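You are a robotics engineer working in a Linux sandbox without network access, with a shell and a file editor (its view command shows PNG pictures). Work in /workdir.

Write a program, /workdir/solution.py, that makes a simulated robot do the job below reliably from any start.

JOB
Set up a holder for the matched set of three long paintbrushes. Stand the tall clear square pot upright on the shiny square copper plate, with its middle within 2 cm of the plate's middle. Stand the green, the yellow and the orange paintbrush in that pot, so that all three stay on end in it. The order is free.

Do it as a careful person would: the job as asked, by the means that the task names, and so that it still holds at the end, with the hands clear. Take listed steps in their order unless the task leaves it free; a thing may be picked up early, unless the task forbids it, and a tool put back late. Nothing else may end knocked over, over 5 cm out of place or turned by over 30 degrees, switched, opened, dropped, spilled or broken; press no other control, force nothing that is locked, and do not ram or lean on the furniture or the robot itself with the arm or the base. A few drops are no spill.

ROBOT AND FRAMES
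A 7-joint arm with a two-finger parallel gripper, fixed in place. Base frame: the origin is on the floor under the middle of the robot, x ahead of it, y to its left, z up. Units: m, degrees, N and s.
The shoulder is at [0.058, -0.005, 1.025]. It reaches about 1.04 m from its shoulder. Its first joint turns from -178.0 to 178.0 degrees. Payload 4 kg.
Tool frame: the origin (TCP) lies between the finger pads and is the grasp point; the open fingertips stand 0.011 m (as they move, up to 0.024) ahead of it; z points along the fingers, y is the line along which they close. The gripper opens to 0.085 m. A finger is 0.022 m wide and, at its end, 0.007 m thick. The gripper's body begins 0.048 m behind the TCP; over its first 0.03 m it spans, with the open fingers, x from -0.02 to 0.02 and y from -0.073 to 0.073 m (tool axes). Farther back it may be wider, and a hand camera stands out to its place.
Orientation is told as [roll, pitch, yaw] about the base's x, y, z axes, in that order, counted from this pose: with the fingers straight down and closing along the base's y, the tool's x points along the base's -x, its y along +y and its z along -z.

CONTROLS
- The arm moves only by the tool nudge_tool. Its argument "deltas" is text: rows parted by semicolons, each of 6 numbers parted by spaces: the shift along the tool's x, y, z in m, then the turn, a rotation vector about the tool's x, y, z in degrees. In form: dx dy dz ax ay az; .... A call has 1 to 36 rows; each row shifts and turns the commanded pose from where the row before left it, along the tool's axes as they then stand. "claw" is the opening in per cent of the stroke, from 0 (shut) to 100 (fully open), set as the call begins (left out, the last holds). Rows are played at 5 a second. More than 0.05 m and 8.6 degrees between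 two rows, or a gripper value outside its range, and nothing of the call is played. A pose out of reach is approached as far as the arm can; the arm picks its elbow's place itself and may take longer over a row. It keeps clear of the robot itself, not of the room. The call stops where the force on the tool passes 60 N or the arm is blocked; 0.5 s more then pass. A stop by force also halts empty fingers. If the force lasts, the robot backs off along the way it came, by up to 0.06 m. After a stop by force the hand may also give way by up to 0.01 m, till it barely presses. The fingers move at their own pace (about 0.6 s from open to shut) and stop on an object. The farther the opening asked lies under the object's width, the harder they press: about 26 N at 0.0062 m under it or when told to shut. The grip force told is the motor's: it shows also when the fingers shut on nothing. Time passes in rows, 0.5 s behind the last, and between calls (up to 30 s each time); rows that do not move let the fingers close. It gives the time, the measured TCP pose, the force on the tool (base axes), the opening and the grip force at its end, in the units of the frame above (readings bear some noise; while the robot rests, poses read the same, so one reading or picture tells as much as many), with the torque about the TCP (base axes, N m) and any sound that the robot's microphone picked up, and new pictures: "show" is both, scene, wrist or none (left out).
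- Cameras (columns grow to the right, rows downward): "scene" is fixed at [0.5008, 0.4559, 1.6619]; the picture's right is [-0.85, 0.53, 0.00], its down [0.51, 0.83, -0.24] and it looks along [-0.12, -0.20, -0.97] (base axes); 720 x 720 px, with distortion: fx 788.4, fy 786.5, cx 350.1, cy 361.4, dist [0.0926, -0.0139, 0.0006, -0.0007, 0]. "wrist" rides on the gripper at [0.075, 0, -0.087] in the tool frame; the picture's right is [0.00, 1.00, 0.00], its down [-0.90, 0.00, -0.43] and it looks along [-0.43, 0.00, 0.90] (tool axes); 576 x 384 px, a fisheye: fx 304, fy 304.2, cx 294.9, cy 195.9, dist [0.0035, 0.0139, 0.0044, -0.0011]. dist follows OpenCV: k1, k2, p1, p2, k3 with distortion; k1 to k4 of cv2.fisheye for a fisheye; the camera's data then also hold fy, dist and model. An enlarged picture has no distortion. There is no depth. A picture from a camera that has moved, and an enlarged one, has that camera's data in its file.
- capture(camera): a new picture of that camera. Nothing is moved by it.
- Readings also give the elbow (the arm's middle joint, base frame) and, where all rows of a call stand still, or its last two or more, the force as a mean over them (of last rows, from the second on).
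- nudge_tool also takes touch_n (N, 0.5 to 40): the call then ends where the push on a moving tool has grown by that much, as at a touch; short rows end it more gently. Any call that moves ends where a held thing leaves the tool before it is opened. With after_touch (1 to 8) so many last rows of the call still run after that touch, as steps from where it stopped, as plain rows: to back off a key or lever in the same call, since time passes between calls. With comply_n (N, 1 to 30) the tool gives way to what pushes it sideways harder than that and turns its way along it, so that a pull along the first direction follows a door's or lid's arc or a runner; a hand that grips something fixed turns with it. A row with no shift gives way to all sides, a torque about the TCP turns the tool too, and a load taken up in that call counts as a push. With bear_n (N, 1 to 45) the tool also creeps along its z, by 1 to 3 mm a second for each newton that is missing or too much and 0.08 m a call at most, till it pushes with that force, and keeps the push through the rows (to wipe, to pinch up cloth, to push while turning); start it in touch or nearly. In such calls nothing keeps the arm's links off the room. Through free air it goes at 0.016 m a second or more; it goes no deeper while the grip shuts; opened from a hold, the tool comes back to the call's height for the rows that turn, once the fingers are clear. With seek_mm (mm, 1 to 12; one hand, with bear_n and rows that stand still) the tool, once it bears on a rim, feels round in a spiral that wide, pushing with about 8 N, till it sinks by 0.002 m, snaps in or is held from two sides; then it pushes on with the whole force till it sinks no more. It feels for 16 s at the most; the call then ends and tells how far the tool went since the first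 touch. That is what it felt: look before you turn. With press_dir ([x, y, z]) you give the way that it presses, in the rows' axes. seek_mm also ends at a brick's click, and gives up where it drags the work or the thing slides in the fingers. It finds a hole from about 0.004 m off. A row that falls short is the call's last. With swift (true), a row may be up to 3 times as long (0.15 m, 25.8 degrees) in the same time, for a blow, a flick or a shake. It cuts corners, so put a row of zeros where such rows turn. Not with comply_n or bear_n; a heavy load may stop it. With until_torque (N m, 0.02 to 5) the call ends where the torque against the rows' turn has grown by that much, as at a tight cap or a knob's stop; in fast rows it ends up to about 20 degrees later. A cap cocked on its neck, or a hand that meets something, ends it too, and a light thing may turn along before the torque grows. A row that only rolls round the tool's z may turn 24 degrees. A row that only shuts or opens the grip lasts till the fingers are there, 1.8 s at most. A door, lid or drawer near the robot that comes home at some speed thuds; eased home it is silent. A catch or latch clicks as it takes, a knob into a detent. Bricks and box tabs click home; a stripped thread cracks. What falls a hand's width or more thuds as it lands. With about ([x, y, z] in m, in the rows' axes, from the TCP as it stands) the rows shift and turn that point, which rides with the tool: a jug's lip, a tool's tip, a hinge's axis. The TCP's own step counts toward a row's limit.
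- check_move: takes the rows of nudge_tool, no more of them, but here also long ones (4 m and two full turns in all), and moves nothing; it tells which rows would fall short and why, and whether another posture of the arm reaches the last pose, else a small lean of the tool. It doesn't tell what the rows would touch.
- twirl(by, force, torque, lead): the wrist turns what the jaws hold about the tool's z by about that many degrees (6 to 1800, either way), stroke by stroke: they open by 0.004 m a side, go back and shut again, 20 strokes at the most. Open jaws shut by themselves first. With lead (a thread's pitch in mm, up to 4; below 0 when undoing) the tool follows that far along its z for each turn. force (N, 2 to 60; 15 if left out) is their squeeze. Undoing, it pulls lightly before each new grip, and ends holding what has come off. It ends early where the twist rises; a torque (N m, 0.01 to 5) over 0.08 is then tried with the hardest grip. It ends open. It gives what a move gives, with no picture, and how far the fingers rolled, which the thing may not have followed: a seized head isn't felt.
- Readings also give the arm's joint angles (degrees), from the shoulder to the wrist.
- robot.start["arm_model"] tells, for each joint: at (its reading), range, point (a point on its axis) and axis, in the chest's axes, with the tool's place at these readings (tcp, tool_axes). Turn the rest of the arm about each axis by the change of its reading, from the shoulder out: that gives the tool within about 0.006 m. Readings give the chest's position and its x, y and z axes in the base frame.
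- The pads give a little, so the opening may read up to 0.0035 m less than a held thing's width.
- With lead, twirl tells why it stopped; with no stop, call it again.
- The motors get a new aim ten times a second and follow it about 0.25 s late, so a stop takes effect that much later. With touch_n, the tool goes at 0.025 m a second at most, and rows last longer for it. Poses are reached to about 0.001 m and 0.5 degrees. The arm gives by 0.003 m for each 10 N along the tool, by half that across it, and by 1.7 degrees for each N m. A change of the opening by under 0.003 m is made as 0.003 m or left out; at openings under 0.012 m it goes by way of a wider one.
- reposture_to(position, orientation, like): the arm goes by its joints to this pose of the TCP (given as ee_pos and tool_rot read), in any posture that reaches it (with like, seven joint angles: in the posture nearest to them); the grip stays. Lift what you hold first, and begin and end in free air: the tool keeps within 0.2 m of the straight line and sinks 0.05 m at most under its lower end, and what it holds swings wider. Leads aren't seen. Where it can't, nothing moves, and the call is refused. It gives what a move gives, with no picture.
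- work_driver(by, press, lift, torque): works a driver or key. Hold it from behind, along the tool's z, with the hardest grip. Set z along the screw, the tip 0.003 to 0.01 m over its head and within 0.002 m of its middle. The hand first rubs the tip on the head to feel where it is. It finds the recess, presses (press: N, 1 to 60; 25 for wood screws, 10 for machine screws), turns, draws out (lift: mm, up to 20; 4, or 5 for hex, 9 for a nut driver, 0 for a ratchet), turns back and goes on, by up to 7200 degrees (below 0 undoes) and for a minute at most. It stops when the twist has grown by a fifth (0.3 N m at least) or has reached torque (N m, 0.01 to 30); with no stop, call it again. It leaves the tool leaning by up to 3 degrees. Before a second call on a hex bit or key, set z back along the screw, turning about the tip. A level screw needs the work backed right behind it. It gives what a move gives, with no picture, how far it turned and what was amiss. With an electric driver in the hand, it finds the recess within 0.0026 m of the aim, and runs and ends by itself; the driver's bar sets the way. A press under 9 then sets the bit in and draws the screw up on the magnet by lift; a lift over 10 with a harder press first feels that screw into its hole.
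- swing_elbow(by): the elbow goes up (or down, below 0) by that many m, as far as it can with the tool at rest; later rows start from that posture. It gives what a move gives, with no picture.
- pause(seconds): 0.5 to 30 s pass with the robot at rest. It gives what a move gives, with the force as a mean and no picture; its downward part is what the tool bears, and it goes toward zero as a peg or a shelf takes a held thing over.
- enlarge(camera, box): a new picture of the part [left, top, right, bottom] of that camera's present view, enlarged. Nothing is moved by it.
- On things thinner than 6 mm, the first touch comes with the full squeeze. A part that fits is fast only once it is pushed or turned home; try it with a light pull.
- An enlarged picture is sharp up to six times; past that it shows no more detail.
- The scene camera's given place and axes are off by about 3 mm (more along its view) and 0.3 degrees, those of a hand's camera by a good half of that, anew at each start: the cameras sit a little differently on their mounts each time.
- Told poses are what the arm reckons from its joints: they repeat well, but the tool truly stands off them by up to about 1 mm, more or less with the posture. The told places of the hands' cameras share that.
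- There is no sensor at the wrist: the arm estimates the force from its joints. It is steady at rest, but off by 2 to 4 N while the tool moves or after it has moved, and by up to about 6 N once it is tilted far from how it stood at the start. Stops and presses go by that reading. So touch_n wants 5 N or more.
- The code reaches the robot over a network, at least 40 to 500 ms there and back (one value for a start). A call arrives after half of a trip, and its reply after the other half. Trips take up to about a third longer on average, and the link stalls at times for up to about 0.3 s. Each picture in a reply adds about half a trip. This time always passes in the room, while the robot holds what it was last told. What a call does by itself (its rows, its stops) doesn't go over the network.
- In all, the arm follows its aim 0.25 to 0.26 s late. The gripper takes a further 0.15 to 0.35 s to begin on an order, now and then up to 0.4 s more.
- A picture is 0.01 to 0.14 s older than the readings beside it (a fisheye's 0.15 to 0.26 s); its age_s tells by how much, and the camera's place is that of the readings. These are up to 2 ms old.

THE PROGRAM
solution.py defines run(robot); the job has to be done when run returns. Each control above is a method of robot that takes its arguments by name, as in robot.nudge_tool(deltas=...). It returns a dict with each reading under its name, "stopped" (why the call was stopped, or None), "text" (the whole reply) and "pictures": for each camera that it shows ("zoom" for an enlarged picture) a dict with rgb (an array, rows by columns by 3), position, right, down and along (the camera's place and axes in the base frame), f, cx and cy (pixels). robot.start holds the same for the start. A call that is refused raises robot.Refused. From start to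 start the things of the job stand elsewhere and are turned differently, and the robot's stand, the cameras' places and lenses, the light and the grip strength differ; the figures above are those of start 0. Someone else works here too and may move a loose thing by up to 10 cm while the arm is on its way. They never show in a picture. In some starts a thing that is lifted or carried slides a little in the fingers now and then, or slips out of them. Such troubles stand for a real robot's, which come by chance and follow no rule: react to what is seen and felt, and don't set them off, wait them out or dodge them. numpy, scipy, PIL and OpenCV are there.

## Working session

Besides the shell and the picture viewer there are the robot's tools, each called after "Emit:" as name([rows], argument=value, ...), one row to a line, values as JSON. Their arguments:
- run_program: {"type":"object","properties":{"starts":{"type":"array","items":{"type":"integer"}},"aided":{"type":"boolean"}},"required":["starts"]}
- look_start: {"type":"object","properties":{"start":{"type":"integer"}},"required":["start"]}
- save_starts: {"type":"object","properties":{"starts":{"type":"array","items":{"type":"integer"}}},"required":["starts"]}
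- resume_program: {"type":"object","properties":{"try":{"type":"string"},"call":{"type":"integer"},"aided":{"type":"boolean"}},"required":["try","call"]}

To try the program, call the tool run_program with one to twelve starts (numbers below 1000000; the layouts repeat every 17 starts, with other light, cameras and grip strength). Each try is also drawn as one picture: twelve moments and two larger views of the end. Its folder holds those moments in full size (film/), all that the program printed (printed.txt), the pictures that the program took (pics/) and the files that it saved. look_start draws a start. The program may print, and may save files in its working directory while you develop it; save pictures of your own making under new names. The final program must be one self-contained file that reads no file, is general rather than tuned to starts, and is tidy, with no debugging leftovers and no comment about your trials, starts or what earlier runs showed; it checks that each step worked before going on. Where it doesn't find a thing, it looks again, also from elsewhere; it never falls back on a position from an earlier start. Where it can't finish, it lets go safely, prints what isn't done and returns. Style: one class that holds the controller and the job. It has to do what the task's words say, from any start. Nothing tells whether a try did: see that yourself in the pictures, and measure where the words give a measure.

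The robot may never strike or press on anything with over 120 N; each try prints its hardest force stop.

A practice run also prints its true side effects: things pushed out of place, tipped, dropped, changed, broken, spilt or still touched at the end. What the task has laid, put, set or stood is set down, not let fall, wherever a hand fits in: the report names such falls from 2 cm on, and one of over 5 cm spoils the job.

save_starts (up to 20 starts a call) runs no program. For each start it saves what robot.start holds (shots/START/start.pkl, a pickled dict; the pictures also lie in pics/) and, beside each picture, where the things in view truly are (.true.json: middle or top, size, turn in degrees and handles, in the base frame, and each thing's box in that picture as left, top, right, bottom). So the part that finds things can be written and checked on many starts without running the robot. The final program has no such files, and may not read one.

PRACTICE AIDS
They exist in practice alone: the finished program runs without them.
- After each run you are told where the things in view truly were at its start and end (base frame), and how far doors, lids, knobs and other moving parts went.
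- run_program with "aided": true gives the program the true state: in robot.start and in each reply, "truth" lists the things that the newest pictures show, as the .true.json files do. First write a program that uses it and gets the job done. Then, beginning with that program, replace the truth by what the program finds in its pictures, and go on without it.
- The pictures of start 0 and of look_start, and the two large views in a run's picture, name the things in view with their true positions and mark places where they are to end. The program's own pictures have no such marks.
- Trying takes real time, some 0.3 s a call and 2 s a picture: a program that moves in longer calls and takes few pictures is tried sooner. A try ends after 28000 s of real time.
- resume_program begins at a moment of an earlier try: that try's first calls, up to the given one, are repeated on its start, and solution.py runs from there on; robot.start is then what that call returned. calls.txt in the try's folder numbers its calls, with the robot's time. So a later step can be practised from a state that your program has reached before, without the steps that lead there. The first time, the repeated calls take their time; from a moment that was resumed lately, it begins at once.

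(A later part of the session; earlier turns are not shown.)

```bash
cd /workdir; python3 -c "
import pickle,json,numpy as np
np.set_printoptions(precision=3,suppress=True)
seen={}
for i in range(17):
    s=pickle.load(open(f'shots/{i}/start.pkl','rb')); P=s['pictures']
    T=json.load(open(f'shots/{i}/pics/000_scene.true.json'))['things']+json.load(open(f'shots/{i}/pics/000_wrist.true.json'))['things']
    if i>=4: print(i,'ee',s['ee_pos'],'cam',P['scene']['position'],P['scene']['f'], s['joint angles'])
    o=[]
    for t in T:
        if t['name'] in ('clear brush pot','copper plate','paintbrush'):
            x=(t['name'][:6],t['centre'][:2],t['yaw'])
            if x not in o:o.append(x)
        elif t['name'] not in seen: seen[t['name']]=(i,t)
    if i>=4: print('   ',o, [(t['centre'],t['yaw']) for t in T if t['name']=='folded card'][:1])
for k,(i,t) in seen.items(): print(i,k,t.get('centre',t.get('top')),t.get('size'),t.get('foot_top_z'))
"
```

```text
4 ee [0.1523, 0.4659, 0.9458] cam [0.421 0.229 1.676] 694.8 [76.6, 27.6, -3.1, 89.4, 1.6, 63.0, 100.0]
    [('clear ', [0.506, 0.519], -73.0), ('copper', [0.351, 0.41], 121.0), ('paintb', [0.536, 0.34], -42.0), ('paintb', [0.568, 0.146], -121.0), ('paintb', [0.351, 0.294], -123.0)] [([0.172, 0.546, 0.767], -33.0)]
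5 ee [0.535, -0.0036, 0.9708] cam [0.373 0.429 1.728] 654.3 [-38.4, 45.6, -73.0, 85.3, 43.8, 81.2, 143.8]
    [('clear ', [0.37, 0.547], 159.0), ('copper', [0.321, 0.406], 7.0), ('paintb', [0.504, 0.42], -37.0), ('paintb', [0.486, 0.219], -38.0), ('paintb', [0.714, 0.296], -60.0)] []
6 ee [0.4122, 0.2653, 0.9783] cam [0.635 0.    1.628] 795.7 [25.8, 22.5, -15.6, 92.2, 6.5, 66.1, 137.2]
    [('clear ', [0.561, 0.593], 154.0), ('copper', [0.395, 0.405], 156.0), ('paintb', [0.41, 0.314], 56.0), ('paintb', [0.625, 0.166], 58.0), ('paintb', [0.509, 0.41], -33.0)] [([0.208, 0.581, 0.767], -33.0)]
7 ee [0.5411, -0.0508, 0.9491] cam [0.205 0.39  1.679] 729.2 [21.7, 33.1, 45.0, 88.4, -24.5, 68.7, -152.3]
    [('clear ', [0.38, 0.449], -141.0), ('copper', [0.213, 0.358], -43.0), ('paintb', [0.551, 0.105], -5.0), ('paintb', [0.416, 0.242], -44.0), ('paintb', [0.54, 0.323], 146.0)] []
8 ee [0.1315, 0.4408, 0.9434] cam [0.36  0.436 1.72 ] 753.7 [75.5, 24.7, -7.3, 95.1, 3.5, 60.4, 96.1]
    [('clear ', [0.481, 0.526], 72.0), ('copper', [0.255, 0.442], 39.0), ('paintb', [0.389, 0.197], 130.0), ('paintb', [0.618, 0.249], 22.0), ('paintb', [0.505, 0.354], -49.0)] [([0.172, 0.546, 0.767], -33.0)]
9 ee [0.3325, 0.4292, 0.9467] cam [0.68  0.023 1.653] 811.9 [58.4, 31.7, 1.6, 82.1, -0.9, 66.3, 123.4]
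    [('clear ', [0.503, 0.48], 90.0), ('copper', [0.268, 0.316], -59.0), ('paintb', [0.448, 0.195], 126.0), ('paintb', [0.44, 0.269], 140.0), ('paintb', [0.626, 0.147], 51.0)] [([0.208, 0.511, 0.767], -33.0)]
10 ee [0.1728, 0.4264, 0.9481] cam [0.511 0.056 1.684] 661.2 [69.0, 23.7, -8.5, 95.7, 3.9, 60.9, 101.3]
    [('clear ', [0.445, 0.557], -57.0), ('copper', [0.325, 0.515], -124.0), ('paintb', [0.653, 0.11], -83.0), ('paintb', [0.604, 0.415], 129.0), ('paintb', [0.667, 0.272], 123.0)] [([0.243, 0.617, 0.767], -33.0)]
11 ee [0.5428, -0.0292, 0.9993] cam [0.577 0.209 1.698] 727.4 [23.6, 29.7, 44.2, 82.8, -20.9, 75.8, -158.1]
    [('clear ', [0.468, 0.505], -24.0), ('copper', [0.262, 0.417], -89.0), ('paintb', [0.44, 0.219], -72.0), ('paintb', [0.637, 0.192], -132.0), ('paintb', [0.44, 0.374], -35.0)] []
12 ee [0.1211, 0.4435, 0.9892] cam [0.452 0.084 1.72 ] 690.1 [77.1, 22.0, -6.9, 89.9, 2.8, 68.2, 95.5]
    [('clear ', [0.539, 0.62], -24.0), ('copper', [0.418, 0.449], 76.0), ('paintb', [0.422, 0.299], -34.0), ('paintb', [0.603, 0.181], -121.0), ('paintb', [0.751, 0.253], 148.0)] [([0.243, 0.617, 0.767], -33.0)]
13 ee [0.4827, 0.2492, 1.0068] cam [0.127 0.289 1.678] 745.4 [17.2, 28.3, -21.4, 78.5, 10.3, 75.0, 141.1]
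    [('clear ', [0.553, 0.504], -5.0), ('copper', [0.282, 0.34], 49.0), ('paintb', [0.557, 0.129], -60.0), ('paintb', [0.454, 0.116], 140.0), ('paintb', [0.459, 0.311], -86.0)] []
14 ee [0.2403, 0.3681, 1.0028] cam [0.508 0.53  1.65 ] 761.9 [63.2, 16.3, -0.6, 95.5, 0.2, 68.3, 116.1]
    [('clear ', [0.479, 0.521], 114.0), ('copper', [0.286, 0.38], -179.0), ('paintb', [0.508, 0.135], 133.0), ('paintb', [0.509, 0.338], -165.0), ('paintb', [0.621, 0.207], -143.0)] [([0.208, 0.581, 0.767], -33.0)]
15 ee [0.1109, 0.4724, 1.0191] cam [0.455 0.149 1.712] 605.1 [82.2, 24.0, -2.2, 80.9, 0.9, 75.0, 95.6]
    [('clear ', [0.5, 0.514], -141.0), ('copper', [0.364, 0.5], 159.0), ('paintb', [0.62, 0.134], 149.0), ('paintb', [0.401, 0.243], -42.0), ('paintb', [0.511, 0.363], 146.0)] [([0.208, 0.581, 0.767], -33.0)]
16 ee [0.5436, -0.014, 0.9502] cam [0.689 0.106 1.717] 624.3 [-36.6, 43.9, -64.7, 85.7, 40.3, 76.0, 148.4]
    [('clear ', [0.56, 0.642], 55.0), ('copper', [0.376, 0.451], 118.0), ('paintb', [0.513, 0.115], 122.0), ('paintb', [0.51, 0.217], 136.0), ('paintb', [0.554, 0.263], -29.0)] []
0 clear pot [0.408, 0.575, 0.724] [0.06, 0.06] None
1 wet plaster plaque [0.566, 0.402, 0.724] [0.09, 0.07, 0.008] [0.72, 0.728]
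1 rainbow picture disc [0.656, 0.391, 0.721] [0.058, 0.058, 0.002] [0.72, 0.722]
1 fish picture disc [0.707, 0.34, 0.721] [0.058, 0.058, 0.002] [0.72, 0.722]
1 powdered star tile [0.636, 0.467, 0.722] [0.07, 0.07, 0.005] [0.72, 0.725]
1 scratch art board [0.744, 0.235, 0.721] [0.11, 0.085, 0.003] [0.72, 0.723]
1 badge shell [0.704, 0.439, 0.722] [0.058, 0.058, 0.004] [0.72, 0.724]
1 wooden stylus [0.786, 0.277, 0.724] [0.13, 0.01, 0.009] [0.72, 0.729]
1 dry clay piece [0.277, 0.577, 0.73] [0.03, 0.026, 0.02] [0.72, 0.74]
1 folded card [0.172, 0.546, 0.767] [0.125, 0.147, 0.094] [0.72, 0.814]
3 clay hedgehog [0.283, 0.649, 0.733] [0.061, 0.039, 0.026] [0.72, 0.746]
4 green paper [0.141, 0.566, 0.72] None None
4 crumpled tissue [0.206, 0.642, 0.726] [0.05, 0.03, 0.012] [0.72, 0.732]
4 clay snail [0.254, 0.668, 0.738] [0.055, 0.022, 0.036] [0.72, 0.756]
4 slime cup [0.096, 0.701, 0.737] [0.048, 0.046, 0.034] [0.72, 0.755]
4 spatula [0.036, 0.682, 0.721] [0.06, 0.01, 0.002] [0.72, 0.722]
4 clay duck [0.284, 0.695, 0.749] [0.083, 0.043, 0.057] [0.72, 0.777]
7 blank plywood gift tag [0.857, 0.105, 0.721] [0.125, 0.076, 0.002] [0.72, 0.722]
9 clay scraper [0.408, 0.587, 0.722] [0.13, 0.024, 0.004] [0.72, 0.724]
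9 puff paint bottle lid [0.476, 0.615, 0.778] [0.02, 0.019, 0.024] [0.766, 0.79]
10 toothpick [0.042, 0.75, 0.721] [0.065, 0.002, 0.002] [0.72, 0.722]
```

```bash
cd /workdir; cat > solution.py <<'EOF'
import numpy as np, pickle
from scipy.spatial.transform import Rotation as Rot
R0=np.diag([-1.,1,-1])
def rot(r): return Rot.from_euler('xyz',r['tool_rot'],degrees=True).as_matrix()@R0
def frame(yaw,tilt=0):
    return Rot.from_euler('z',yaw,degrees=True).as_matrix()@Rot.from_euler('y',tilt,degrees=True).as_matrix()@R0
def rows(p,R,p1,R1,step=.04,turn=7):
    w=Rot.from_matrix(R.T@R1).as_rotvec()
    n=int(max(1,np.ceil(np.linalg.norm(p1-p)/step),np.ceil(np.degrees(np.linalg.norm(w))/turn)))
    out=[]
    for i in range(n):
        Ri=R@Rot.from_rotvec(w*i/n).as_matrix()
        out.append(' '.join('%.5f'%v for v in [*(Ri.T@(p1-p)/n),*np.degrees(w/n)]))
    return '; '.join(out)
def run(robot):
    s=[robot.start]
    print(robot.start.keys())
    def go(p,R,**k):
        d=rows(np.array(s[0]['ee_pos']),rot(s[0]),np.array(p),R)
        s[0]=robot.nudge_tool(deltas=d,**k)
        print('goto',p,'->',s[0]['ee_pos'],s[0]['tool_rot'],s[0]['joint angles'],s[0]['stopped'],s[0]['time_s'],s[0]['gripper_width'])
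        return s[0]
    r=robot.check_move(deltas='-0.3 0 0.1 0 0 0; -0.2 0 0 0 0 0; 0 0 0 0 0 -100; 0 0 0 0 0 300');print(r)
    r=robot.check_move(deltas='0 0 0.1 0 0 0');print(r)
    r=go([0.50,0.35,0.85],frame(26),show='both',claw=30);print(r['text']);print({k:v for k,v in r.items() if k not in('text','pictures')})
    z=robot.enlarge(camera='wrist',box=[200,60,400,330]);print(z['text'],{k:(v if k!='rgb' else v.shape) for k,v in z['pictures']['zoom'].items()})
    z=robot.enlarge(camera='scene',box=[430,555,550,675]);print(z['text'],{k:(v if k!='rgb' else v.shape) for k,v in z['pictures']['zoom'].items()})
    z=robot.enlarge(camera='scene',box=[85,420,255,590])
    go([0.45,0.45,0.98],frame(30),claw=100)
    go([0.408,0.575,0.93],frame(23),show='both')
    z=robot.enlarge(camera='wrist',box=[150,60,440,350])
    # hand seen from the side
    from scipy.spatial.transform import Rotation
    go([0.5,0.35,0.95],frame(0))
    go([0.52,0.36,0.95],Rot.from_euler('x',-85,degrees=True).as_matrix()@frame(0),show='both',claw=25)
    go([0.52,0.36,0.95],frame(0))
    go([0.52,0.36,0.95],frame(-120))
    go([0.45,0.40,0.95],frame(-90,85),show='both')
EOF
```

```text
(no output)
```

Emit:
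run_program(starts=[0], aided=true)

```text
start 0: the program ran to its end; ended at 25 s after 14 calls; force stops 0; side effects: none; picture: runs/002_start0/film.png
truly, at the start (base frame, m): clear brush pot middle [0.408, 0.575, 0.779], turned -157.0 degrees; copper plate middle [0.4, 0.423, 0.721], turned -75.0 degrees; paintbrush middle [0.555, 0.175, 0.725], turned 161.0 degrees; clear pot top [0.408, 0.575, 0.724], turned -157.0 degrees; paintbrush middle [0.486, 0.341, 0.725], turned 26.0 degrees; paintbrush middle [0.644, 0.294, 0.725], turned 131.0 degrees
truly, at the end (base frame, m): clear brush pot middle [0.408, 0.575, 0.779], turned -157.0 degrees; copper plate middle [0.4, 0.423, 0.721], turned -75.0 degrees; paintbrush middle [0.555, 0.175, 0.725], turned 161.0 degrees; clear pot top [0.408, 0.575, 0.724], turned -157.0 degrees; paintbrush middle [0.486, 0.341, 0.725], turned 26.0 degrees; paintbrush middle [0.644, 0.294, 0.725], turned 131.0 degrees; wet plaster plaque middle [0.636, 0.473, 0.724], turned -45.0 degrees; dry clay piece middle [0.348, 0.648, 0.73], turned -95.0 degrees; folded card middle [0.243, 0.617, 0.767], turned -33.0 degrees; clay hedgehog middle [0.389, 0.684, 0.733], turned 145.0 degrees; rainbow picture disc middle [0.727, 0.461, 0.721], turned -45.0 degrees; powdered star tile middle [0.707, 0.538, 0.722], turned -45.0 degrees; puff paint bottle lid middle [0.512, 0.721, 0.778], turned -45.0 degrees; clay scraper middle [0.444, 0.693, 0.722], turned -83.0 degrees; puff paint bottle middle [0.512, 0.721, 0.746], turned -45.0 degrees; dry clay piece middle [0.41, 0.716, 0.729], turned -95.0 degrees
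re': [0.778, 0.41, 0.721], 'size': [0.058, 0.058, 0.002], 'yaw': -45.0, 'tilt': 0, 'foot_top_z': [0.72, 0.722]}, {'name': 'scratch art board', 'centre': [0.814, 0.306, 0.721], 'size': [0.11, 0.085, 0.003], 'yaw': -45.0, 'tilt': 0, 'foot_top_z': [0.72, 0.723]}, {'name': 'badge shell', 'centre': [0.775, 0.509, 0.722], 'size': [0.058, 0.058, 0.004], 'yaw': -45.0, 'tilt': 0, 'foot_top_z': [0.72, 0.724]}, {'name': 'dry clay piece', 'centre': [0.348, 0.648, 0.73], 'size': [0.03, 0.026, 0.02], 'yaw': -95.0, 'tilt': 0, 'foot_top_z': [0.72, 0.74]}, {'name': 'badge shell', 'centre': [0.826, 0.459, 0.722], 'size': [0.058, 0.058, 0.004], 'yaw': -45.0, 'tilt': 0, 'foot_top_z': [0.72, 0.724]}, {'name': 'clay hedgehog', 'centre': [0.389, 0.684, 0.733], 'size': [0.061, 0.039, 0.026], 'yaw': 145.0, 'tilt': 0, 'foot_top_z': [0.72, 0.746]}, {'name': 'clay scraper', 'centre': [0.444, 0.693, 0.722], 'size': [0.13, 0.024, 0.004], 'yaw': -83.0, 'tilt': 0, 'foot_top_z': [0.72, 0.724]}]}
1.91 times; it has an f, cx and cy of its own {'position': array([0.432 , 0.318 , 0.9368]), 'right': array([-0.4369,  0.8995, -0.0034]), 'down': array([0.8118, 0.3959, 0.4294]), 'along': array([ 0.3876,  0.1849, -0.9031]), 'f': 581.0, 'cx': 276.1, 'cy': 290.0, 'age_s': 0.206, 'rgb': (576, 576, 3)}
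6.05 times; it has an f, cx and cy of its own {'position': array([0.5008, 0.4559, 1.6619]), 'right': array([-0.8501,  0.5267,  0.    ]), 'down': array([ 0.5117,  0.8258, -0.2372]), 'along': array([-0.1249, -0.2016, -0.9715]), 'f': 4769.8, 'cx': -476.6, 'cy': -1157.3, 'age_s': 0.048, 'rgb': (720, 720, 3)}
goto [0.45, 0.45, 0.98] -> [0.4506, 0.4485, 0.9805] [0.3, -0.2, 30.0] [28.7, 51.2, -53.7, 55.1, 38.8, 88.5, 139.9] None 5.0 0.0851
goto [0.408, 0.575, 0.93] -> [0.407, 0.5752, 0.9307] [0.1, 0.1, 23.3] [48.7, 63.4, -47.0, 31.7, 40.8, 93.4, 131.9] None 7.2 0.0851
goto [0.5, 0.35, 0.95] -> [0.4985, 0.3504, 0.9499] [0.0, 0.1, -0.1] [15.8, 47.3, -49.6, 67.7, 34.6, 79.5, 118.4] None 10.1 0.0851
goto [0.52, 0.36, 0.95] -> [0.5084, 0.3537, 0.952] [-38.1, -1.4, 0.5] [54.2, 66.6, 18.5, 23.0, 12.6, 117.0, 140.6] None 14.7 0.0213
goto [0.52, 0.36, 0.95] -> [0.5202, 0.3603, 0.9507] [0.0, 0.0, 0.2] [40.6, 41.6, 5.7, 63.0, -3.9, 75.5, 144.8] None 16.5 0.0213
goto [0.52, 0.36, 0.95] -> [0.5199, 0.3605, 0.9502] [-0.2, 0.1, -120.4] [53.9, 44.1, 34.4, 63.9, -23.9, 78.5, 36.9] None 20.6 0.0213
goto [0.45, 0.4, 0.95] -> [0.4491, 0.3996, 0.9499] [1.5, 84.6, -88.3] [6.7, 52.4, -9.0, 115.1, -99.2, 75.3, 168.7] None 24.8 0.0213
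```

```bash
cd /workdir; ls runs/002_start0 runs/002_start0/pics runs/002_start0/film; sed "s/'truth'.*//" runs/002_start0/printed.txt | cut -c1-900 | head -40; cat runs/002_start0/calls.txt | cut -c1-150
```

```text
runs/002_start0:
calls.txt
film
film.png
pics
printed.txt
solution.py

runs/002_start0/film:
00_0s.png
01_2s.png
02_2s.png
03_7s.png
04_7s.png
05_15s.png
06_15s.png
07_21s.png
08_21s.png
09_25s.png
10_25s.png
11_25s.png

runs/002_start0/pics:
000_scene.json
000_scene.png
000_wrist.json
000_wrist.png
003_scene.json
003_scene.png
003_wrist.json
003_wrist.png
004_zoom.json
004_zoom.png
005_zoom.json
005_zoom.png
006_zoom.json
006_zoom.png
008_scene.json
008_scene.png
008_wrist.json
008_wrist.png
009_zoom.json
009_zoom.png
011_scene.json
011_scene.png
011_wrist.json
011_wrist.png
015_scene.json
015_scene.png
015_wrist.json
015_wrist.png
dict_keys(['stopped', 'text', 'time_s', 'ee_pos', 'tool_rot', 'contact_force', 'ft_torque', 'gripper_width', 'grip_force', 'joint angles', 'elbow', 'chest position', 'chest axes', 
{'stopped': None, 'text': 'would fall short: row 2, 3, 4 (row 2: joint 4 at its end (1 is at the shoulder); short by 0.197 m and 0.0 degrees; no clear posture reaches the last pose from here)', 'would fall short': 'row 2, 3, 4 (row 2: joint 4 at its end (1 is at the shoulder); short by 0.197 m and 0.0 degrees; no clear posture reaches the last pose from here)', 
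{'stopped': None, 'text': 'every row is in reach', 'every row is in reach': '', 
goto [0.5, 0.35, 0.85] -> [0.5002, 0.3498, 0.8496] [-0.3, 0.1, 25.9] [14.0, 55.4, -51.4, 75.8, 43.8, 69.2, 137.5] None 2.3 0.026
time_s: 2.3
ee_pos: [0.5002, 0.3498, 0.8496]
tool_rot: [-0.3, 0.1, 25.9]
contact_force: [-0.6, -1.3, -0.9]
ft_torque: [0.32, -0.05, 0.14]
gripper_width: 0.026
grip_force: 0.0
joint angles: [14.0, 55.4, -51.4, 75.8, 43.8, 69.2, 137.5]
elbow: [0.395, 0.0761, 1.2678]
joints allow a turn about the tool's z of: [360.0, -50.0]
chest position: [-0.0001, -0.0, 1.025]
chest axes: [[1.0, 0.0, 0.0], [0.0, 1.0, 0.0], [0.0, 0.0, 1.0]]
{'stopped': None, 'time_s': 2.3, 'ee_pos': [0.5002, 0.3498, 0.8496], 'tool_rot': [-0.3, 0.1, 25.9], 'contact_force': [-0.6, -1.3, -0.9], 'ft_torque': [0.32, -0.05, 0.14], 'gripper_width': 0.026, 'grip_force': 0.0, 'joint angles': [14.0, 55.4, -51.4, 75.8, 43.8, 69.2, 137.5], 'elbow': [0.395, 0.0761, 1.2678], "joints allow a turn about the tool's z of": [360.0, -50.0], 'chest position': [-0.0001, -0.0, 1.025], 'chest axes': [[1.0, 0.0, 0.0], [0.0, 1.0, 0.0], [0.0, 0.0, 1.0]], 
1.91 times; it has an f, cx and cy of its own {'position': array([0.432 , 0.318 , 0.9368]), 'right': array([-0.4369,  0.8995, -0.0034]), 'down': array([0.8118, 0.3959, 0.4294]), 'along': array([ 0.3876,  0.1849, -0.9031]), 'f': 581.0, 'cx': 276.1, 'cy': 290.0, 'age_s': 0.206, 'rgb': (576, 576, 3)}
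6.05 times; it has an f, cx and cy of its own {'position': array([0.5008, 0.4559, 1.6619]), 'right': array([-0.8501,  0.5267,  0.    ]), 'down': array([ 0.5117,  0.8258, -0.2372]), 'along': array([-0.1249, -0.2016, -0.9715]), 'f': 4769.8, 'cx': -476.6, 'cy': -1157.3, 'age_s': 0.048, 'rgb': (720, 720, 3)}
goto [0.45, 0.45, 0.98] -> [0.4506, 0.4485, 0.9805] [0.3, -0.2, 30.0] [28.7, 51.2, -53.7, 55.1, 38.8, 88.5, 139.9] None 5.0 0.0851
goto [0.408, 0.575, 0.93] -> [0.407, 0.5752, 0.9307] [0.1, 0.1, 23.3] [48.7, 63.4, -47.0, 31.7, 40.8, 93.4, 131.9] None 7.2 0.0851
goto [0.5, 0.35, 0.95] -> [0.4985, 0.3504, 0.9499] [0.0, 0.1, -0.1] [15.8, 47.3, -49.6, 67.7, 34.6, 79.5, 118.4] None 10.1 0.0851
goto [0.52, 0.36, 0.95] -> [0.5084, 0.3537, 0.952] [-38.1, -1.4, 0.5] [54.2, 66.6, 18.5, 23.0, 12.6, 117.0, 140.6] None 14.7 0.0213
goto [0.52, 0.36, 0.95] -> [0.5202, 0.3603, 0.9507] [0.0, 0.0, 0.2] [40.6, 41.6, 5.7, 63.0, -3.9, 75.5, 144.8] None 16.5 0.0213
goto [0.52, 0.36, 0.95] -> [0.5199, 0.3605, 0.9502] [-0.2, 0.1, -120.4] [53.9, 44.1, 34.4, 63.9, -23.9, 78.5, 36.9] None 20.6 0.0213
goto [0.45, 0.4, 0.95] -> [0.4491, 0.3996, 0.9499] [1.5, 84.6, -88.3] [6.7, 52.4, -9.0, 115.1, -99.2, 75.3, 168.7] None 24.8 0.0213
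1 0.1 s check_move
2 0.1 s check_move
3 2.3 s nudge_tool
4 2.4 s enlarge
5 2.5 s enlarge
6 2.6 s enlarge
7 5.0 s nudge_tool
8 7.2 s nudge_tool
9 7.3 s enlarge
10 10.1 s nudge_tool
11 14.7 s nudge_tool
12 16.5 s nudge_tool
13 20.6 s nudge_tool
14 24.8 s nudge_tool
```

```bash
cd /workdir; cat > mont.py <<'EOF'
import sys
from PIL import Image, ImageDraw
def mont(out,files,cols=3,w=480):
    ims=[Image.open(f).convert('RGB') for f in files]
    ims=[i.resize((w,int(i.height*w/i.width)),Image.LANCZOS) for i in ims]
    rows=[ims[k:k+cols] for k in range(0,len(ims),cols)]
    H=sum(max(i.height for i in r) for r in rows)
    M=Image.new('RGB',(w*min(cols,len(ims)),H));y=0;n=0
    for r in rows:
        for k,i in enumerate(r):
            M.paste(i,(k*w,y));ImageDraw.Draw(M).text((k*w+3,y+3),'/'.join(files[n].split('/')[-3:]),fill=(255,255,0));n+=1
        y+=max(i.height for i in r)
    M.save(out)
if __name__=='__main__': mont(sys.argv[1],sys.argv[4:],int(sys.argv[2]),int(sys.argv[3]))
EOF
P=runs/002_start0/pics; python3 mont.py v/a.png 3 576 $P/003_wrist.png $P/008_wrist.png $P/015_wrist.png $P/004_zoom.png $P/005_zoom.png $P/009_zoom.png $P/006_zoom.png $P/011_scene.png $P/015_scene.png
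```

```text
(no output)
```

View /workdir/v/a.png

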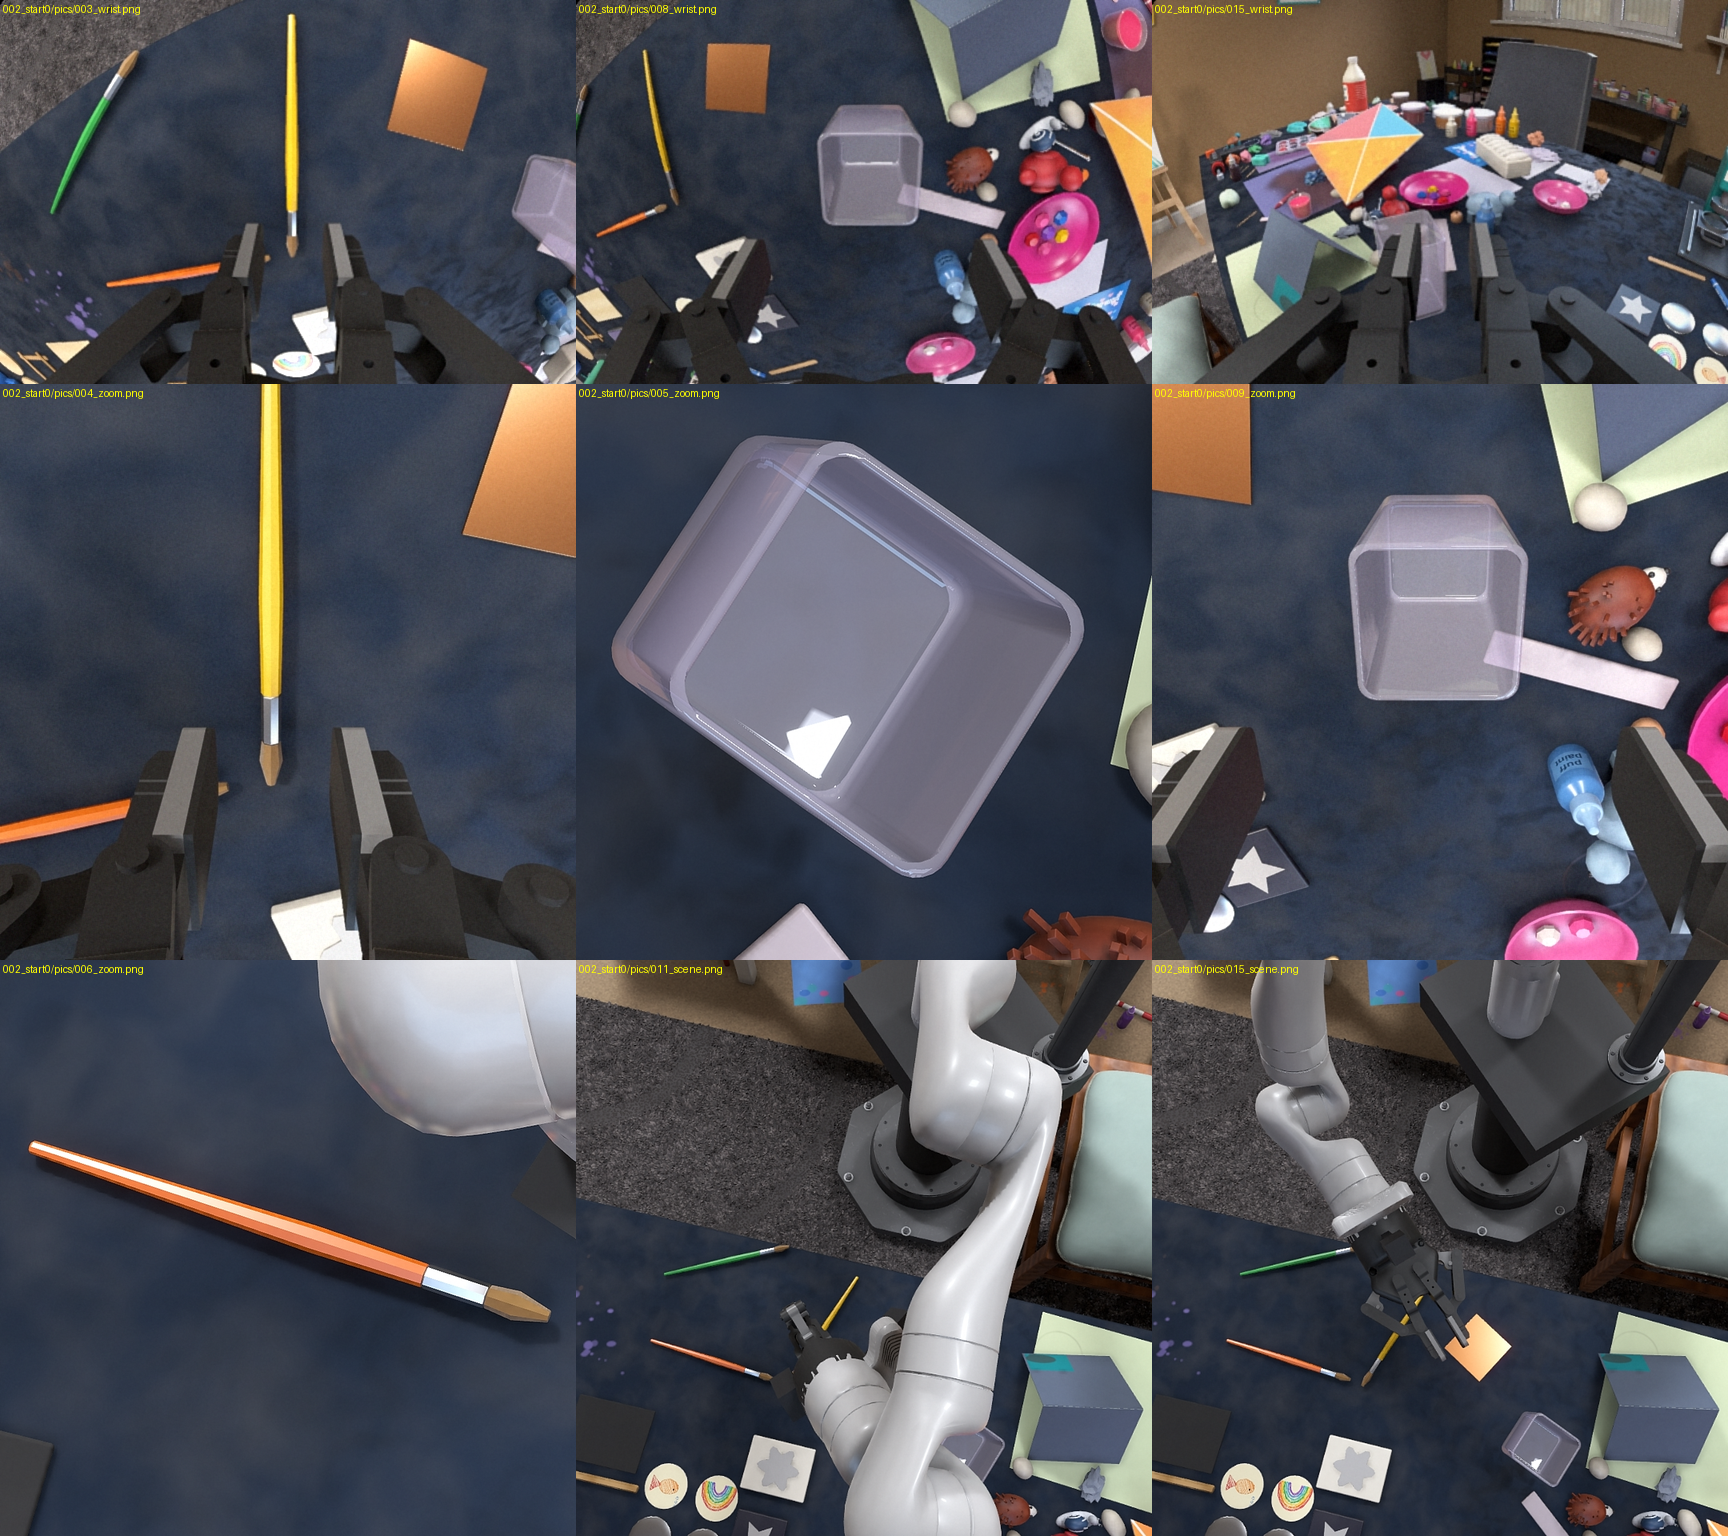

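```bash
cd /workdir; cat > kin.py <<'EOF'
import numpy as np
from scipy.spatial.transform import Rotation as Rot
R0=np.diag([-1.,1,-1])
def skew(a): return np.array([[0,-a[2],a[1]],[a[2],0,-a[0]],[-a[1],a[0],0]])
class Arm:
    def __init__(s,start):
        m=start['arm_model']; C=np.array(start['chest axes']).T; o=np.array(start['chest position'])
        s.at=np.array(m['at']); s.lo,s.hi=np.array(m['range']).T
        s.point=np.array(m['point'])@C.T+o
        a=np.array(m['axis'])@C.T; s.axis=a/np.linalg.norm(a,axis=1,keepdims=True)
        s.tcp=C@np.array(m['tcp'])+o; s.R=Rot.from_matrix(C@np.array(m['tool_axes']).T).as_matrix()
    def fk(s,q):
        q=np.atleast_2d(q); n=len(q); R=np.tile(np.eye(3),(n,1,1)); t=np.zeros((n,3)); P=[];A=[]
        for j in range(7):
            P.append(R@s.point[j]+t); A.append(R@s.axis[j])
            th=np.radians(q[:,j]-s.at[j])[:,None,None]; K=skew(s.axis[j])
            R=R@(np.eye(3)+np.sin(th)*K+(1-np.cos(th))*(K@K)); t=P[-1]-R@s.point[j]
        return R@s.tcp+t,R@s.R,np.stack(P,1),np.stack(A,1)
    def ik(s,p,R,q,it=60,margin=3):
        q=np.array(q,float)
        for i in range(it):
            pp,RR,P,A=s.fk(q)
            e=np.concatenate([p-pp,0.3*Rot.from_matrix(R@RR.transpose(0,2,1)).as_rotvec()],1)
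            J=np.concatenate([np.cross(A,pp[:,None]-P),0.3*A],2).transpose(0,2,1)
            d=(J.transpose(0,2,1)@np.linalg.solve(J@J.transpose(0,2,1)+2e-4*np.eye(6),e[...,None]))[...,0]
            d=np.degrees(d); d*=np.minimum(1,20/(np.abs(d).max(1,keepdims=True)+1e-9))
            q=np.clip(q+d,s.lo+margin,s.hi-margin)
        return q,np.linalg.norm(e,axis=1)
EOF
python3 - <<'EOF'
import pickle,numpy as np
from kin import *
np.set_printoptions(precision=3,suppress=True,linewidth=150)
s=pickle.load(open('shots/0/start.pkl','rb'));A=Arm(s)
p,R,P,ax=A.fk([[6.7, 52.4, -9.0, 115.1, -99.2, 75.3, 168.7],[53.9, 44.1, 34.4, 63.9, -23.9, 78.5, 36.9],[0,0,0,0,0,0,0]])
print(p,Rot.from_matrix(R@R0).as_euler('xyz',degrees=True));print(P[2],ax[2],R[2])
rng=np.random.default_rng(0)
for name,Rt in [('side',np.array([[1,0,0],[0,0,-1],[0,1,0.]]).T),('side2',np.array([[-1,0,0],[0,0,1],[0,1,0.]]).T),('top',np.array([[0,0,1],[1,0,0],[0,1,0.]]).T)]:
    q0=np.array([20,40,0,90,0,40,0])+rng.normal(size=(30,7))*[20,10,30,10,80,40,90]
    q,e=A.ik(np.array([0.5,0.47,1.05]),Rt,q0)
    print(name,np.linalg.det(Rt),Rot.from_matrix(Rt@R0).as_euler('xyz',degrees=True));print(q[e<1e-3][:6])
EOF
```

```text
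[[0.449 0.4   0.95 ]
 [0.52  0.361 0.95 ]
 [0.06  0.001 2.07 ]] [[   1.812   84.659  -87.956]
 [  -0.201    0.135 -120.42 ]
 [-179.997   -0.007    0.018]]
[[ 0.06   0.     0.897]
 [ 0.06  -0.005  1.025]
 [ 0.06  -0.012  1.235]
 [ 0.06  -0.005  1.446]
 [ 0.06   0.001  1.654]
 [ 0.06   0.001  1.76 ]
 [ 0.06   0.001  1.928]] [[ 0.  0.  1.]
 [-0.  1.  0.]
 [ 0. -0. -1.]
 [-0.  1.  0.]
 [ 0.  0. -1.]
 [-0.  1.  0.]
 [ 0.  0. -1.]] [[-1.  0. -0.]
 [-0. -1. -0.]
 [-0. -0.  1.]]
side 1.0 [ -90.    0. -180.]
[[  20.064   46.027    0.226  102.241 -107.21    79.806   59.781]
 [ -12.254   61.98   -55.569  100.803   93.903  -39.51  -114.622]
 [ -17.626   73.257  -72.069  100.762  -72.282   23.274   60.37 ]
 [ -17.033  100.968 -105.638  100.639   69.706   19.385  -62.774]
 [ -16.841   70.845  -68.88   100.79   -76.035   26.534   62.38 ]
 [ -19.014   92.243  -94.862  100.611   32.354    9.981  -31.423]]
side2 1.0 [90.  0.  0.]
[[   9.609   47.539  -15.889  101.808 -102.19    69.803 -117.476]
 [  31.686   46.85    18.03   102.732 -113.031   90.455 -124.168]
 [ -19.295   89.342  -91.599  100.634 -171.478   -8.742   -9.572]
 [  46.468   52.665   42.359  103.314 -123.308  105.54  -132.407]
 [  23.639   45.989    5.67   102.396 -108.923   83.07  -121.311]
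 [ -19.248   90.015  -92.237  100.632   13.84     8.865  165.597]]
top 1.0 [90. 90.  0.]
[[ -19.381   87.6    -89.547  100.6    172.      -8.836  -84.206]
 [  -0.142   51.327  -31.807  101.401  -96.856   58.946  154.606]
 [ -19.363   88.184  -90.083  100.64    -3.486    8.711   91.707]
 [  -2.492   52.71   -35.911  101.309  -95.339   55.905  155.02 ]
 [  -1.568   52.132  -34.236  101.204   84.152  -57.158  -25.319]
 [  52.671  114.831  130.424  103.539  -45.118 -114.    -137.222]]<sys>:0: UserWarning: Gimbal lock detected. Setting third angle to zero since it is not possible to uniquely determine all angles.
```

```bash
cd /workdir; cat kin.py > solution.py; cat >> solution.py <<'EOF'
def rot(r): return Rot.from_euler('xyz',r['tool_rot'],degrees=True).as_matrix()@R0
def frame(yaw,tilt=0):
    return Rot.from_euler('z',yaw,degrees=True).as_matrix()@Rot.from_euler('y',tilt,degrees=True).as_matrix()@R0
def rows(p,R,p1,R1,step=.04,turn=7):
    w=Rot.from_matrix(R.T@R1).as_rotvec()
    n=int(max(1,np.ceil(np.linalg.norm(p1-p)/step),np.ceil(np.degrees(np.linalg.norm(w))/turn)))
    out=[]
    for i in range(n):
        Ri=R@Rot.from_rotvec(w*i/n).as_matrix()
        out.append(' '.join('%.5f'%v for v in [*(Ri.T@(p1-p)/n),*np.degrees(w/n)]))
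    return '; '.join(out)
def run(robot):
    s=[robot.start]
    def rep(t):
        r=s[0];print(t,'->',r['ee_pos'],r['tool_rot'],r['joint angles'],r['stopped'],r['time_s'],r['gripper_width'],r['grip_force'],r['contact_force'])
    def go(p,R,step=.04,**k):
        d=rows(np.array(s[0]['ee_pos']),rot(s[0]),np.array(p),R,step)
        s[0]=robot.nudge_tool(deltas=d,**k);rep(p)
        return s[0]
    def br():
        print([ (t['centre'],t['yaw'],t['tilt'],t.get('foot_top_z')) for t in s[0].get('truth',[]) if t['name']=='paintbrush'])
    s[0]=robot.reposture_to(position=[0.5,0.47,1.05],orientation=[-90,0,180],like=[20,46,0,102,-107,80,60]);rep('rp');print(s[0]['text'])
    go([0.5,0.47,1.05],rot(s[0]),claw=25)
    robot.enlarge(camera='scene',box=[150,0,550,400])
    s[0]=robot.reposture_to(position=[0.5,0.47,1.05],orientation=[90,90,0],like=[0,51,-32,101,-97,59,155]);rep('rp')
    robot.enlarge(camera='scene',box=[150,0,550,400])
    # yellow brush
    c=np.array([0.486,0.341,0]);u=np.array([np.cos(np.radians(26)),np.sin(np.radians(26)),0])
    g=c+u*0.058
    R=frame(26+180)
    A=Arm(robot.start); q,e=A.ik(g+[0,0,.85],R,[[35,40,0,80,0,60,0]])
    s[0]=robot.reposture_to(position=list(g+[0,0,.85]),orientation=[0,0,-154],like=list(q[0]));rep('rp');print(q)
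    go(g+[0,0,.80],R,show='wrist')
    go(g+[0,0,.755],R,show='wrist')
    go(g+[0,0,.735],R,step=0.001,touch_n=8);print(s[0]['text'])
    p=np.array(s[0]['ee_pos'])
    go(p+[0,0,.003],R)
    go(p+[0,0,.003],R,claw=0,show='both');br()
    go(p+[0,0,.06],R,show='both');br()
    R2=frame(-154,0)
    go(p+[0,0,.22],R,show='both');br()
    R3=frame(-90,65)
    go([0.48,0.38,0.95],R3,show='both');br()
    go([0.48,0.38,0.95],R3,show='both');br()
    print(s[0]['truth'])
EOF
```

```text
(no output)
```

Emit:
run_program(starts=[0], aided=true)

```text
start 0: the program ran to its end; ended at 38 s after 15 calls; force stops 0; side effects: paintbrush is still touched; picture: runs/003_start0/film.png
truly, at the start (base frame, m): clear brush pot middle [0.408, 0.575, 0.779], turned -157.0 degrees; copper plate middle [0.4, 0.423, 0.721], turned -75.0 degrees; paintbrush middle [0.555, 0.175, 0.725], turned 161.0 degrees; clear pot top [0.408, 0.575, 0.724], turned -157.0 degrees; paintbrush middle [0.486, 0.341, 0.725], turned 26.0 degrees; paintbrush middle [0.644, 0.294, 0.725], turned 131.0 degrees
truly, at the end (base frame, m): clear brush pot middle [0.408, 0.575, 0.779], turned -157.0 degrees; copper plate middle [0.4, 0.423, 0.721], turned -75.0 degrees; paintbrush middle [0.555, 0.175, 0.725], turned 161.0 degrees; clear pot top [0.408, 0.575, 0.724], turned -157.0 degrees; paintbrush middle [0.479, 0.375, 0.89], turned 90.0 degrees; paintbrush middle [0.644, 0.294, 0.725], turned 131.0 degrees; wet plaster plaque middle [0.636, 0.473, 0.724], turned -45.0 degrees; rainbow picture disc middle [0.727, 0.461, 0.721], turned -45.0 degrees; powdered star tile middle [0.707, 0.538, 0.722], turned -45.0 degrees; dry clay piece middle [0.348, 0.648, 0.73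], turned -95.0 degrees; fish picture disc middle [0.778, 0.41, 0.721], turned -45.0 degrees; folded card middle [0.243, 0.617, 0.767], turned -33.0 degrees; clay hedgehog middle [0.389, 0.684, 0.733], turned 145.0 degrees; puff paint bottle lid middle [0.512, 0.721, 0.778], turned -45.0 degrees; clay scraper middle [0.444, 0.693, 0.722], turned -83.0 degrees; badge shell middle [0.775, 0.509, 0.722], turned -45.0 degrees
] [-26.5, 65.9, -71.2, 107.4, -11.1, 16.0, 88.8] None 37.9 0.0084 25.9 [0.5, -2.6, -1.9]
[([0.555, 0.175, 0.725], 161.0, 0, [0.719, 0.73]), ([0.479, 0.375, 0.89], 90.0, 66, [0.801, 0.978]), ([0.644, 0.294, 0.725], 131.0, 0, [0.719, 0.73])]
[{'name': 'clear brush pot', 'centre': [0.408, 0.575, 0.779], 'size': [0.066, 0.066, 0.118], 'yaw': -157.0, 'tilt': 0, 'foot_top_z': [0.72, 0.838]}, {'name': 'copper plate', 'centre': [0.4, 0.423, 0.721], 'size': [0.07, 0.07, 0.002], 'yaw': -75.0, 'tilt': 0, 'foot_top_z': [0.72, 0.722]}, {'name': 'paintbrush', 'centre': [0.555, 0.175, 0.725], 'size': [0.19, 0.01, 0.01], 'yaw': 161.0, 'tilt': 0, 'foot_top_z': [0.719, 0.73]}, {'name': 'clear pot', 'top': [0.408, 0.575, 0.724], 'size': [0.06, 0.06], 'yaw': -157.0}, {'name': 'paintbrush', 'centre': [0.479, 0.375, 0.89], 'size': [0.19, 0.01, 0.01], 'yaw': 90.0, 'tilt': 66, 'foot_top_z': [0.801, 0.978]}, {'name': 'paintbrush', 'centre': [0.644, 0.294, 0.725], 'size': [0.19, 0.01, 0.01], 'yaw': 131.0, 'tilt': 0, 'foot_top_z': [0.719, 0.73]}, {'name': 'wet plaster plaque', 'centre': [0.636, 0.473, 0.724], 'size': [0.09, 0.07, 0.008], 'yaw': -45.0, 'tilt': 0, 'foot_top_z': [0.72, 0.728]}, {'name': 'rainbow picture disc', 'centre': [0.727, 0.461, 0.721], 'size': [0.058, 0.058, 0.002], 'yaw': -45.0, 'tilt': 0, 'foot_top_z': [0.72, 0.722]}, {'name': 'powdered star tile', 'centre':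 [0.707, 0.538, 0.722], 'size': [0.07, 0.07, 0.005], 'yaw': -45.0, 'tilt': 0, 'foot_top_z': [0.72, 0.725]}, {'name': 'dry clay piece', 'centre': [0.348, 0.648, 0.73], 'size': [0.03, 0.026, 0.02], 'yaw': -95.0, 'tilt': 0, 'foot_top_z': [0.72, 0.74]}, {'name': 'fish picture disc', 'centre': [0.778, 0.41, 0.721], 'size': [0.058, 0.058, 0.002], 'yaw': -45.0, 'tilt': 0, 'foot_top_z': [0.72, 0.722]}, {'name': 'folded card', 'centre': [0.243, 0.617, 0.767], 'size': [0.125, 0.147, 0.094], 'yaw': -33.0, 'tilt': 0, 'foot_top_z': [0.72, 0.814]}, {'name': 'clay hedgehog', 'centre': [0.389, 0.684, 0.733], 'size': [0.061, 0.039, 0.026], 'yaw': 145.0, 'tilt': 0, 'foot_top_z': [0.72, 0.746]}, {'name': 'puff paint bottle lid', 'centre': [0.512, 0.721, 0.778], 'size': [0.02, 0.019, 0.024], 'yaw': -45.0, 'tilt': 0, 'foot_top_z': [0.766, 0.79]}, {'name': 'clay scraper', 'centre': [0.444, 0.693, 0.722], 'size': [0.13, 0.024, 0.004], 'yaw': -83.0, 'tilt': 0, 'foot_top_z': [0.72, 0.724]}, {'name': 'badge shell', 'centre': [0.775, 0.509, 0.722], 'size': [0.058, 0.058, 0.004], 'yaw': -45.0, 'tilt': 0, 'foot_top_z': [0.72, 0.724]}]
```

```bash
cd /workdir; grep -v "^\[{'name" runs/003_start0/printed.txt | grep -v chest | cut -c1-260; P=runs/003_start0/pics; ls $P | grep png | tr '\n' ' '
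```

```text
rp -> [0.4999, 0.47, 1.0499] [-89.8, 0.1, -179.7] [19.0, 46.0, -1.4, 101.9, -106.2, 78.7, 59.8] None 7.2 0.0851 0.0 [-0.2, -1.5, -3.5]
time_s: 7.2
ee_pos: [0.4999, 0.47, 1.0499]
tool_rot: [-89.8, 0.1, -179.7]
contact_force: [-0.2, -1.5, -3.5]
ft_torque: [0.44, 0.09, -0.09]
gripper_width: 0.0851
grip_force: 0.0
joint angles: [19.0, 46.0, -1.4, 101.9, -106.2, 78.7, 59.8]
elbow: [0.348, 0.0931, 1.3168]
[0.5, 0.47, 1.05] -> [0.4999, 0.4698, 1.0501] [-89.8, 0.1, 179.9] [19.0, 45.9, -1.4, 102.3, -106.6, 78.5, 60.1] None 8.8 0.0213 0.0 [0.1, -1.3, -1.8]
rp -> [0.5002, 0.4697, 1.0501] [-176.1, 90.0, 93.7] [0.4, 51.1, -31.0, 101.6, -97.4, 59.7, 154.8] None 14.3 0.0213 0.0 [0.9, -2.1, -1.9]
rp -> [0.5385, 0.3668, 0.8499] [-0.3, 0.0, -154.0] [38.6, 49.5, 2.8, 66.7, -2.7, 63.8, -9.5] None 23.5 0.0213 0.0 [0.1, -1.6, 0.9]
[[38.53196596 49.50539017  2.56484662 66.66020874 -2.17336689 63.88621325
  -9.92046021]]
[0.53813005 0.36642553 0.8       ] -> [0.5378, 0.3658, 0.8007] [0.4, 0.0, -153.9] [38.9, 53.0, 2.9, 69.3, -2.3, 57.9, -9.9] None 24.4 0.0213 0.1 [0.7, 0.2, 1.3]
[0.53813005 0.36642553 0.755     ] -> [0.5384, 0.3668, 0.755] [-0.1, -0.1, -153.9] [38.5, 56.9, 2.4, 70.2, -2.7, 53.0, -9.5] None 25.4 0.0213 0.1 [-1.2, -1.9, -0.5]
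[0.53813005 0.36642553 0.735     ] -> [0.5381, 0.3669, 0.7438] [0.0, -0.1, -153.9] [38.5, 57.9, 2.4, 70.4, -2.7, 51.8, -9.5] stopped in row 17: the force on the tool changed by as much as was asked; the commanded pose now lies on the row's line, as far along a
time_s: 29.4
ee_pos: [0.5381, 0.3669, 0.7438]
tool_rot: [0.0, -0.1, -153.9]
contact_force: [-1.0, 0.0, 1.6]
ft_torque: [0.24, -0.13, 0.15]
gripper_width: 0.0213
grip_force: 0.1
joint angles: [38.5, 57.9, 2.4, 70.4, -2.7, 51.8, -9.5]
elbow: [0.342, 0.218, 1.2479]
joints allow a turn about the tool's z of: [200.0, -220.0]
stopped in row 17: the force on the tool changed by as much as was asked; the commanded pose now lies on the row's line, as far along as the tool got
[0.5381 0.3669 0.7468] -> [0.5381, 0.3669, 0.7471] [-0.1, -0.1, -153.9] [38.5, 57.6, 2.4, 70.5, -2.7, 52.1, -9.5] None 30.2 0.0213 0.0 [-0.4, -0.8, -1.3]
[0.5381 0.3669 0.7468] -> [0.5381, 0.3666, 0.7461] [-0.1, -0.1, -154.4] [38.6, 57.7, 2.5, 70.5, -2.8, 52.0, -9.9] None 31.4 0.0084 25.3 [1.2, -2.2, 0.9]
[([0.555, 0.175, 0.725], 161.0, 0, [0.719, 0.73]), ([0.486, 0.342, 0.725], 26.0, 1, [0.719, 0.73]), ([0.644, 0.294, 0.725], 131.0, 0, [0.719, 0.73])]
[0.5381 0.3669 0.8038] -> [0.5371, 0.3665, 0.8039] [0.1, 0.5, -153.9] [38.8, 52.4, 2.6, 70.0, -2.2, 57.3, -10.0] None 32.5 0.0084 25.8 [-0.8, -1.9, -0.9]
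[([0.555, 0.175, 0.725], 161.0, 0, [0.719, 0.73]), ([0.486, 0.341, 0.782], 26.0, 1, [0.775, 0.788]), ([0.644, 0.294, 0.725], 131.0, 0, [0.719, 0.73])]
[0.5381 0.3669 0.9638] -> [0.539, 0.3676, 0.965] [-0.1, -0.2, -153.9] [38.4, 44.3, 2.4, 55.1, -1.8, 80.7, -10.2] None 33.9 0.0084 25.5 [-0.7, -2.3, -0.6]
[([0.555, 0.175, 0.725], 161.0, 0, [0.719, 0.73]), ([0.487, 0.342, 0.943], 26.0, 1, [0.938, 0.949]), ([0.644, 0.294, 0.725], 131.0, 0, [0.719, 0.73])]
[0.48, 0.38, 0.95] -> [0.4802, 0.3806, 0.9492] [0.4, 64.8, -90.0] [-26.3, 65.8, -71.2, 107.9, -11.1, 14.8, 88.9] None 37.1 0.0084 25.2 [1.6, -1.4, -1.4]
[([0.555, 0.175, 0.725], 161.0, 0, [0.719, 0.73]), ([0.48, 0.376, 0.888], 90.0, 65, [0.8, 0.977]), ([0.644, 0.294, 0.725], 131.0, 0, [0.719, 0.73])]
[0.48, 0.38, 0.95] -> [0.4798, 0.3797, 0.9504] [-0.7, 65.0, -90.5] [-26.5, 65.9, -71.2, 107.4, -11.1, 16.0, 88.8] None 37.9 0.0084 25.9 [0.5, -2.6, -1.9]
[([0.555, 0.175, 0.725], 161.0, 0, [0.719, 0.73]), ([0.479, 0.375, 0.89], 90.0, 66, [0.801, 0.978]), ([0.644, 0.294, 0.725], 131.0, 0, [0.719, 0.73])]
000_scene.png 000_wrist.png 004_zoom.png 007_zoom.png 010_wrist.png 011_wrist.png 015_scene.png 015_wrist.png 016_scene.png 016_wrist.png 017_scene.png 017_wrist.png 018_scene.png 018_wrist.png 019_scene.png 019_wrist.png 
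```

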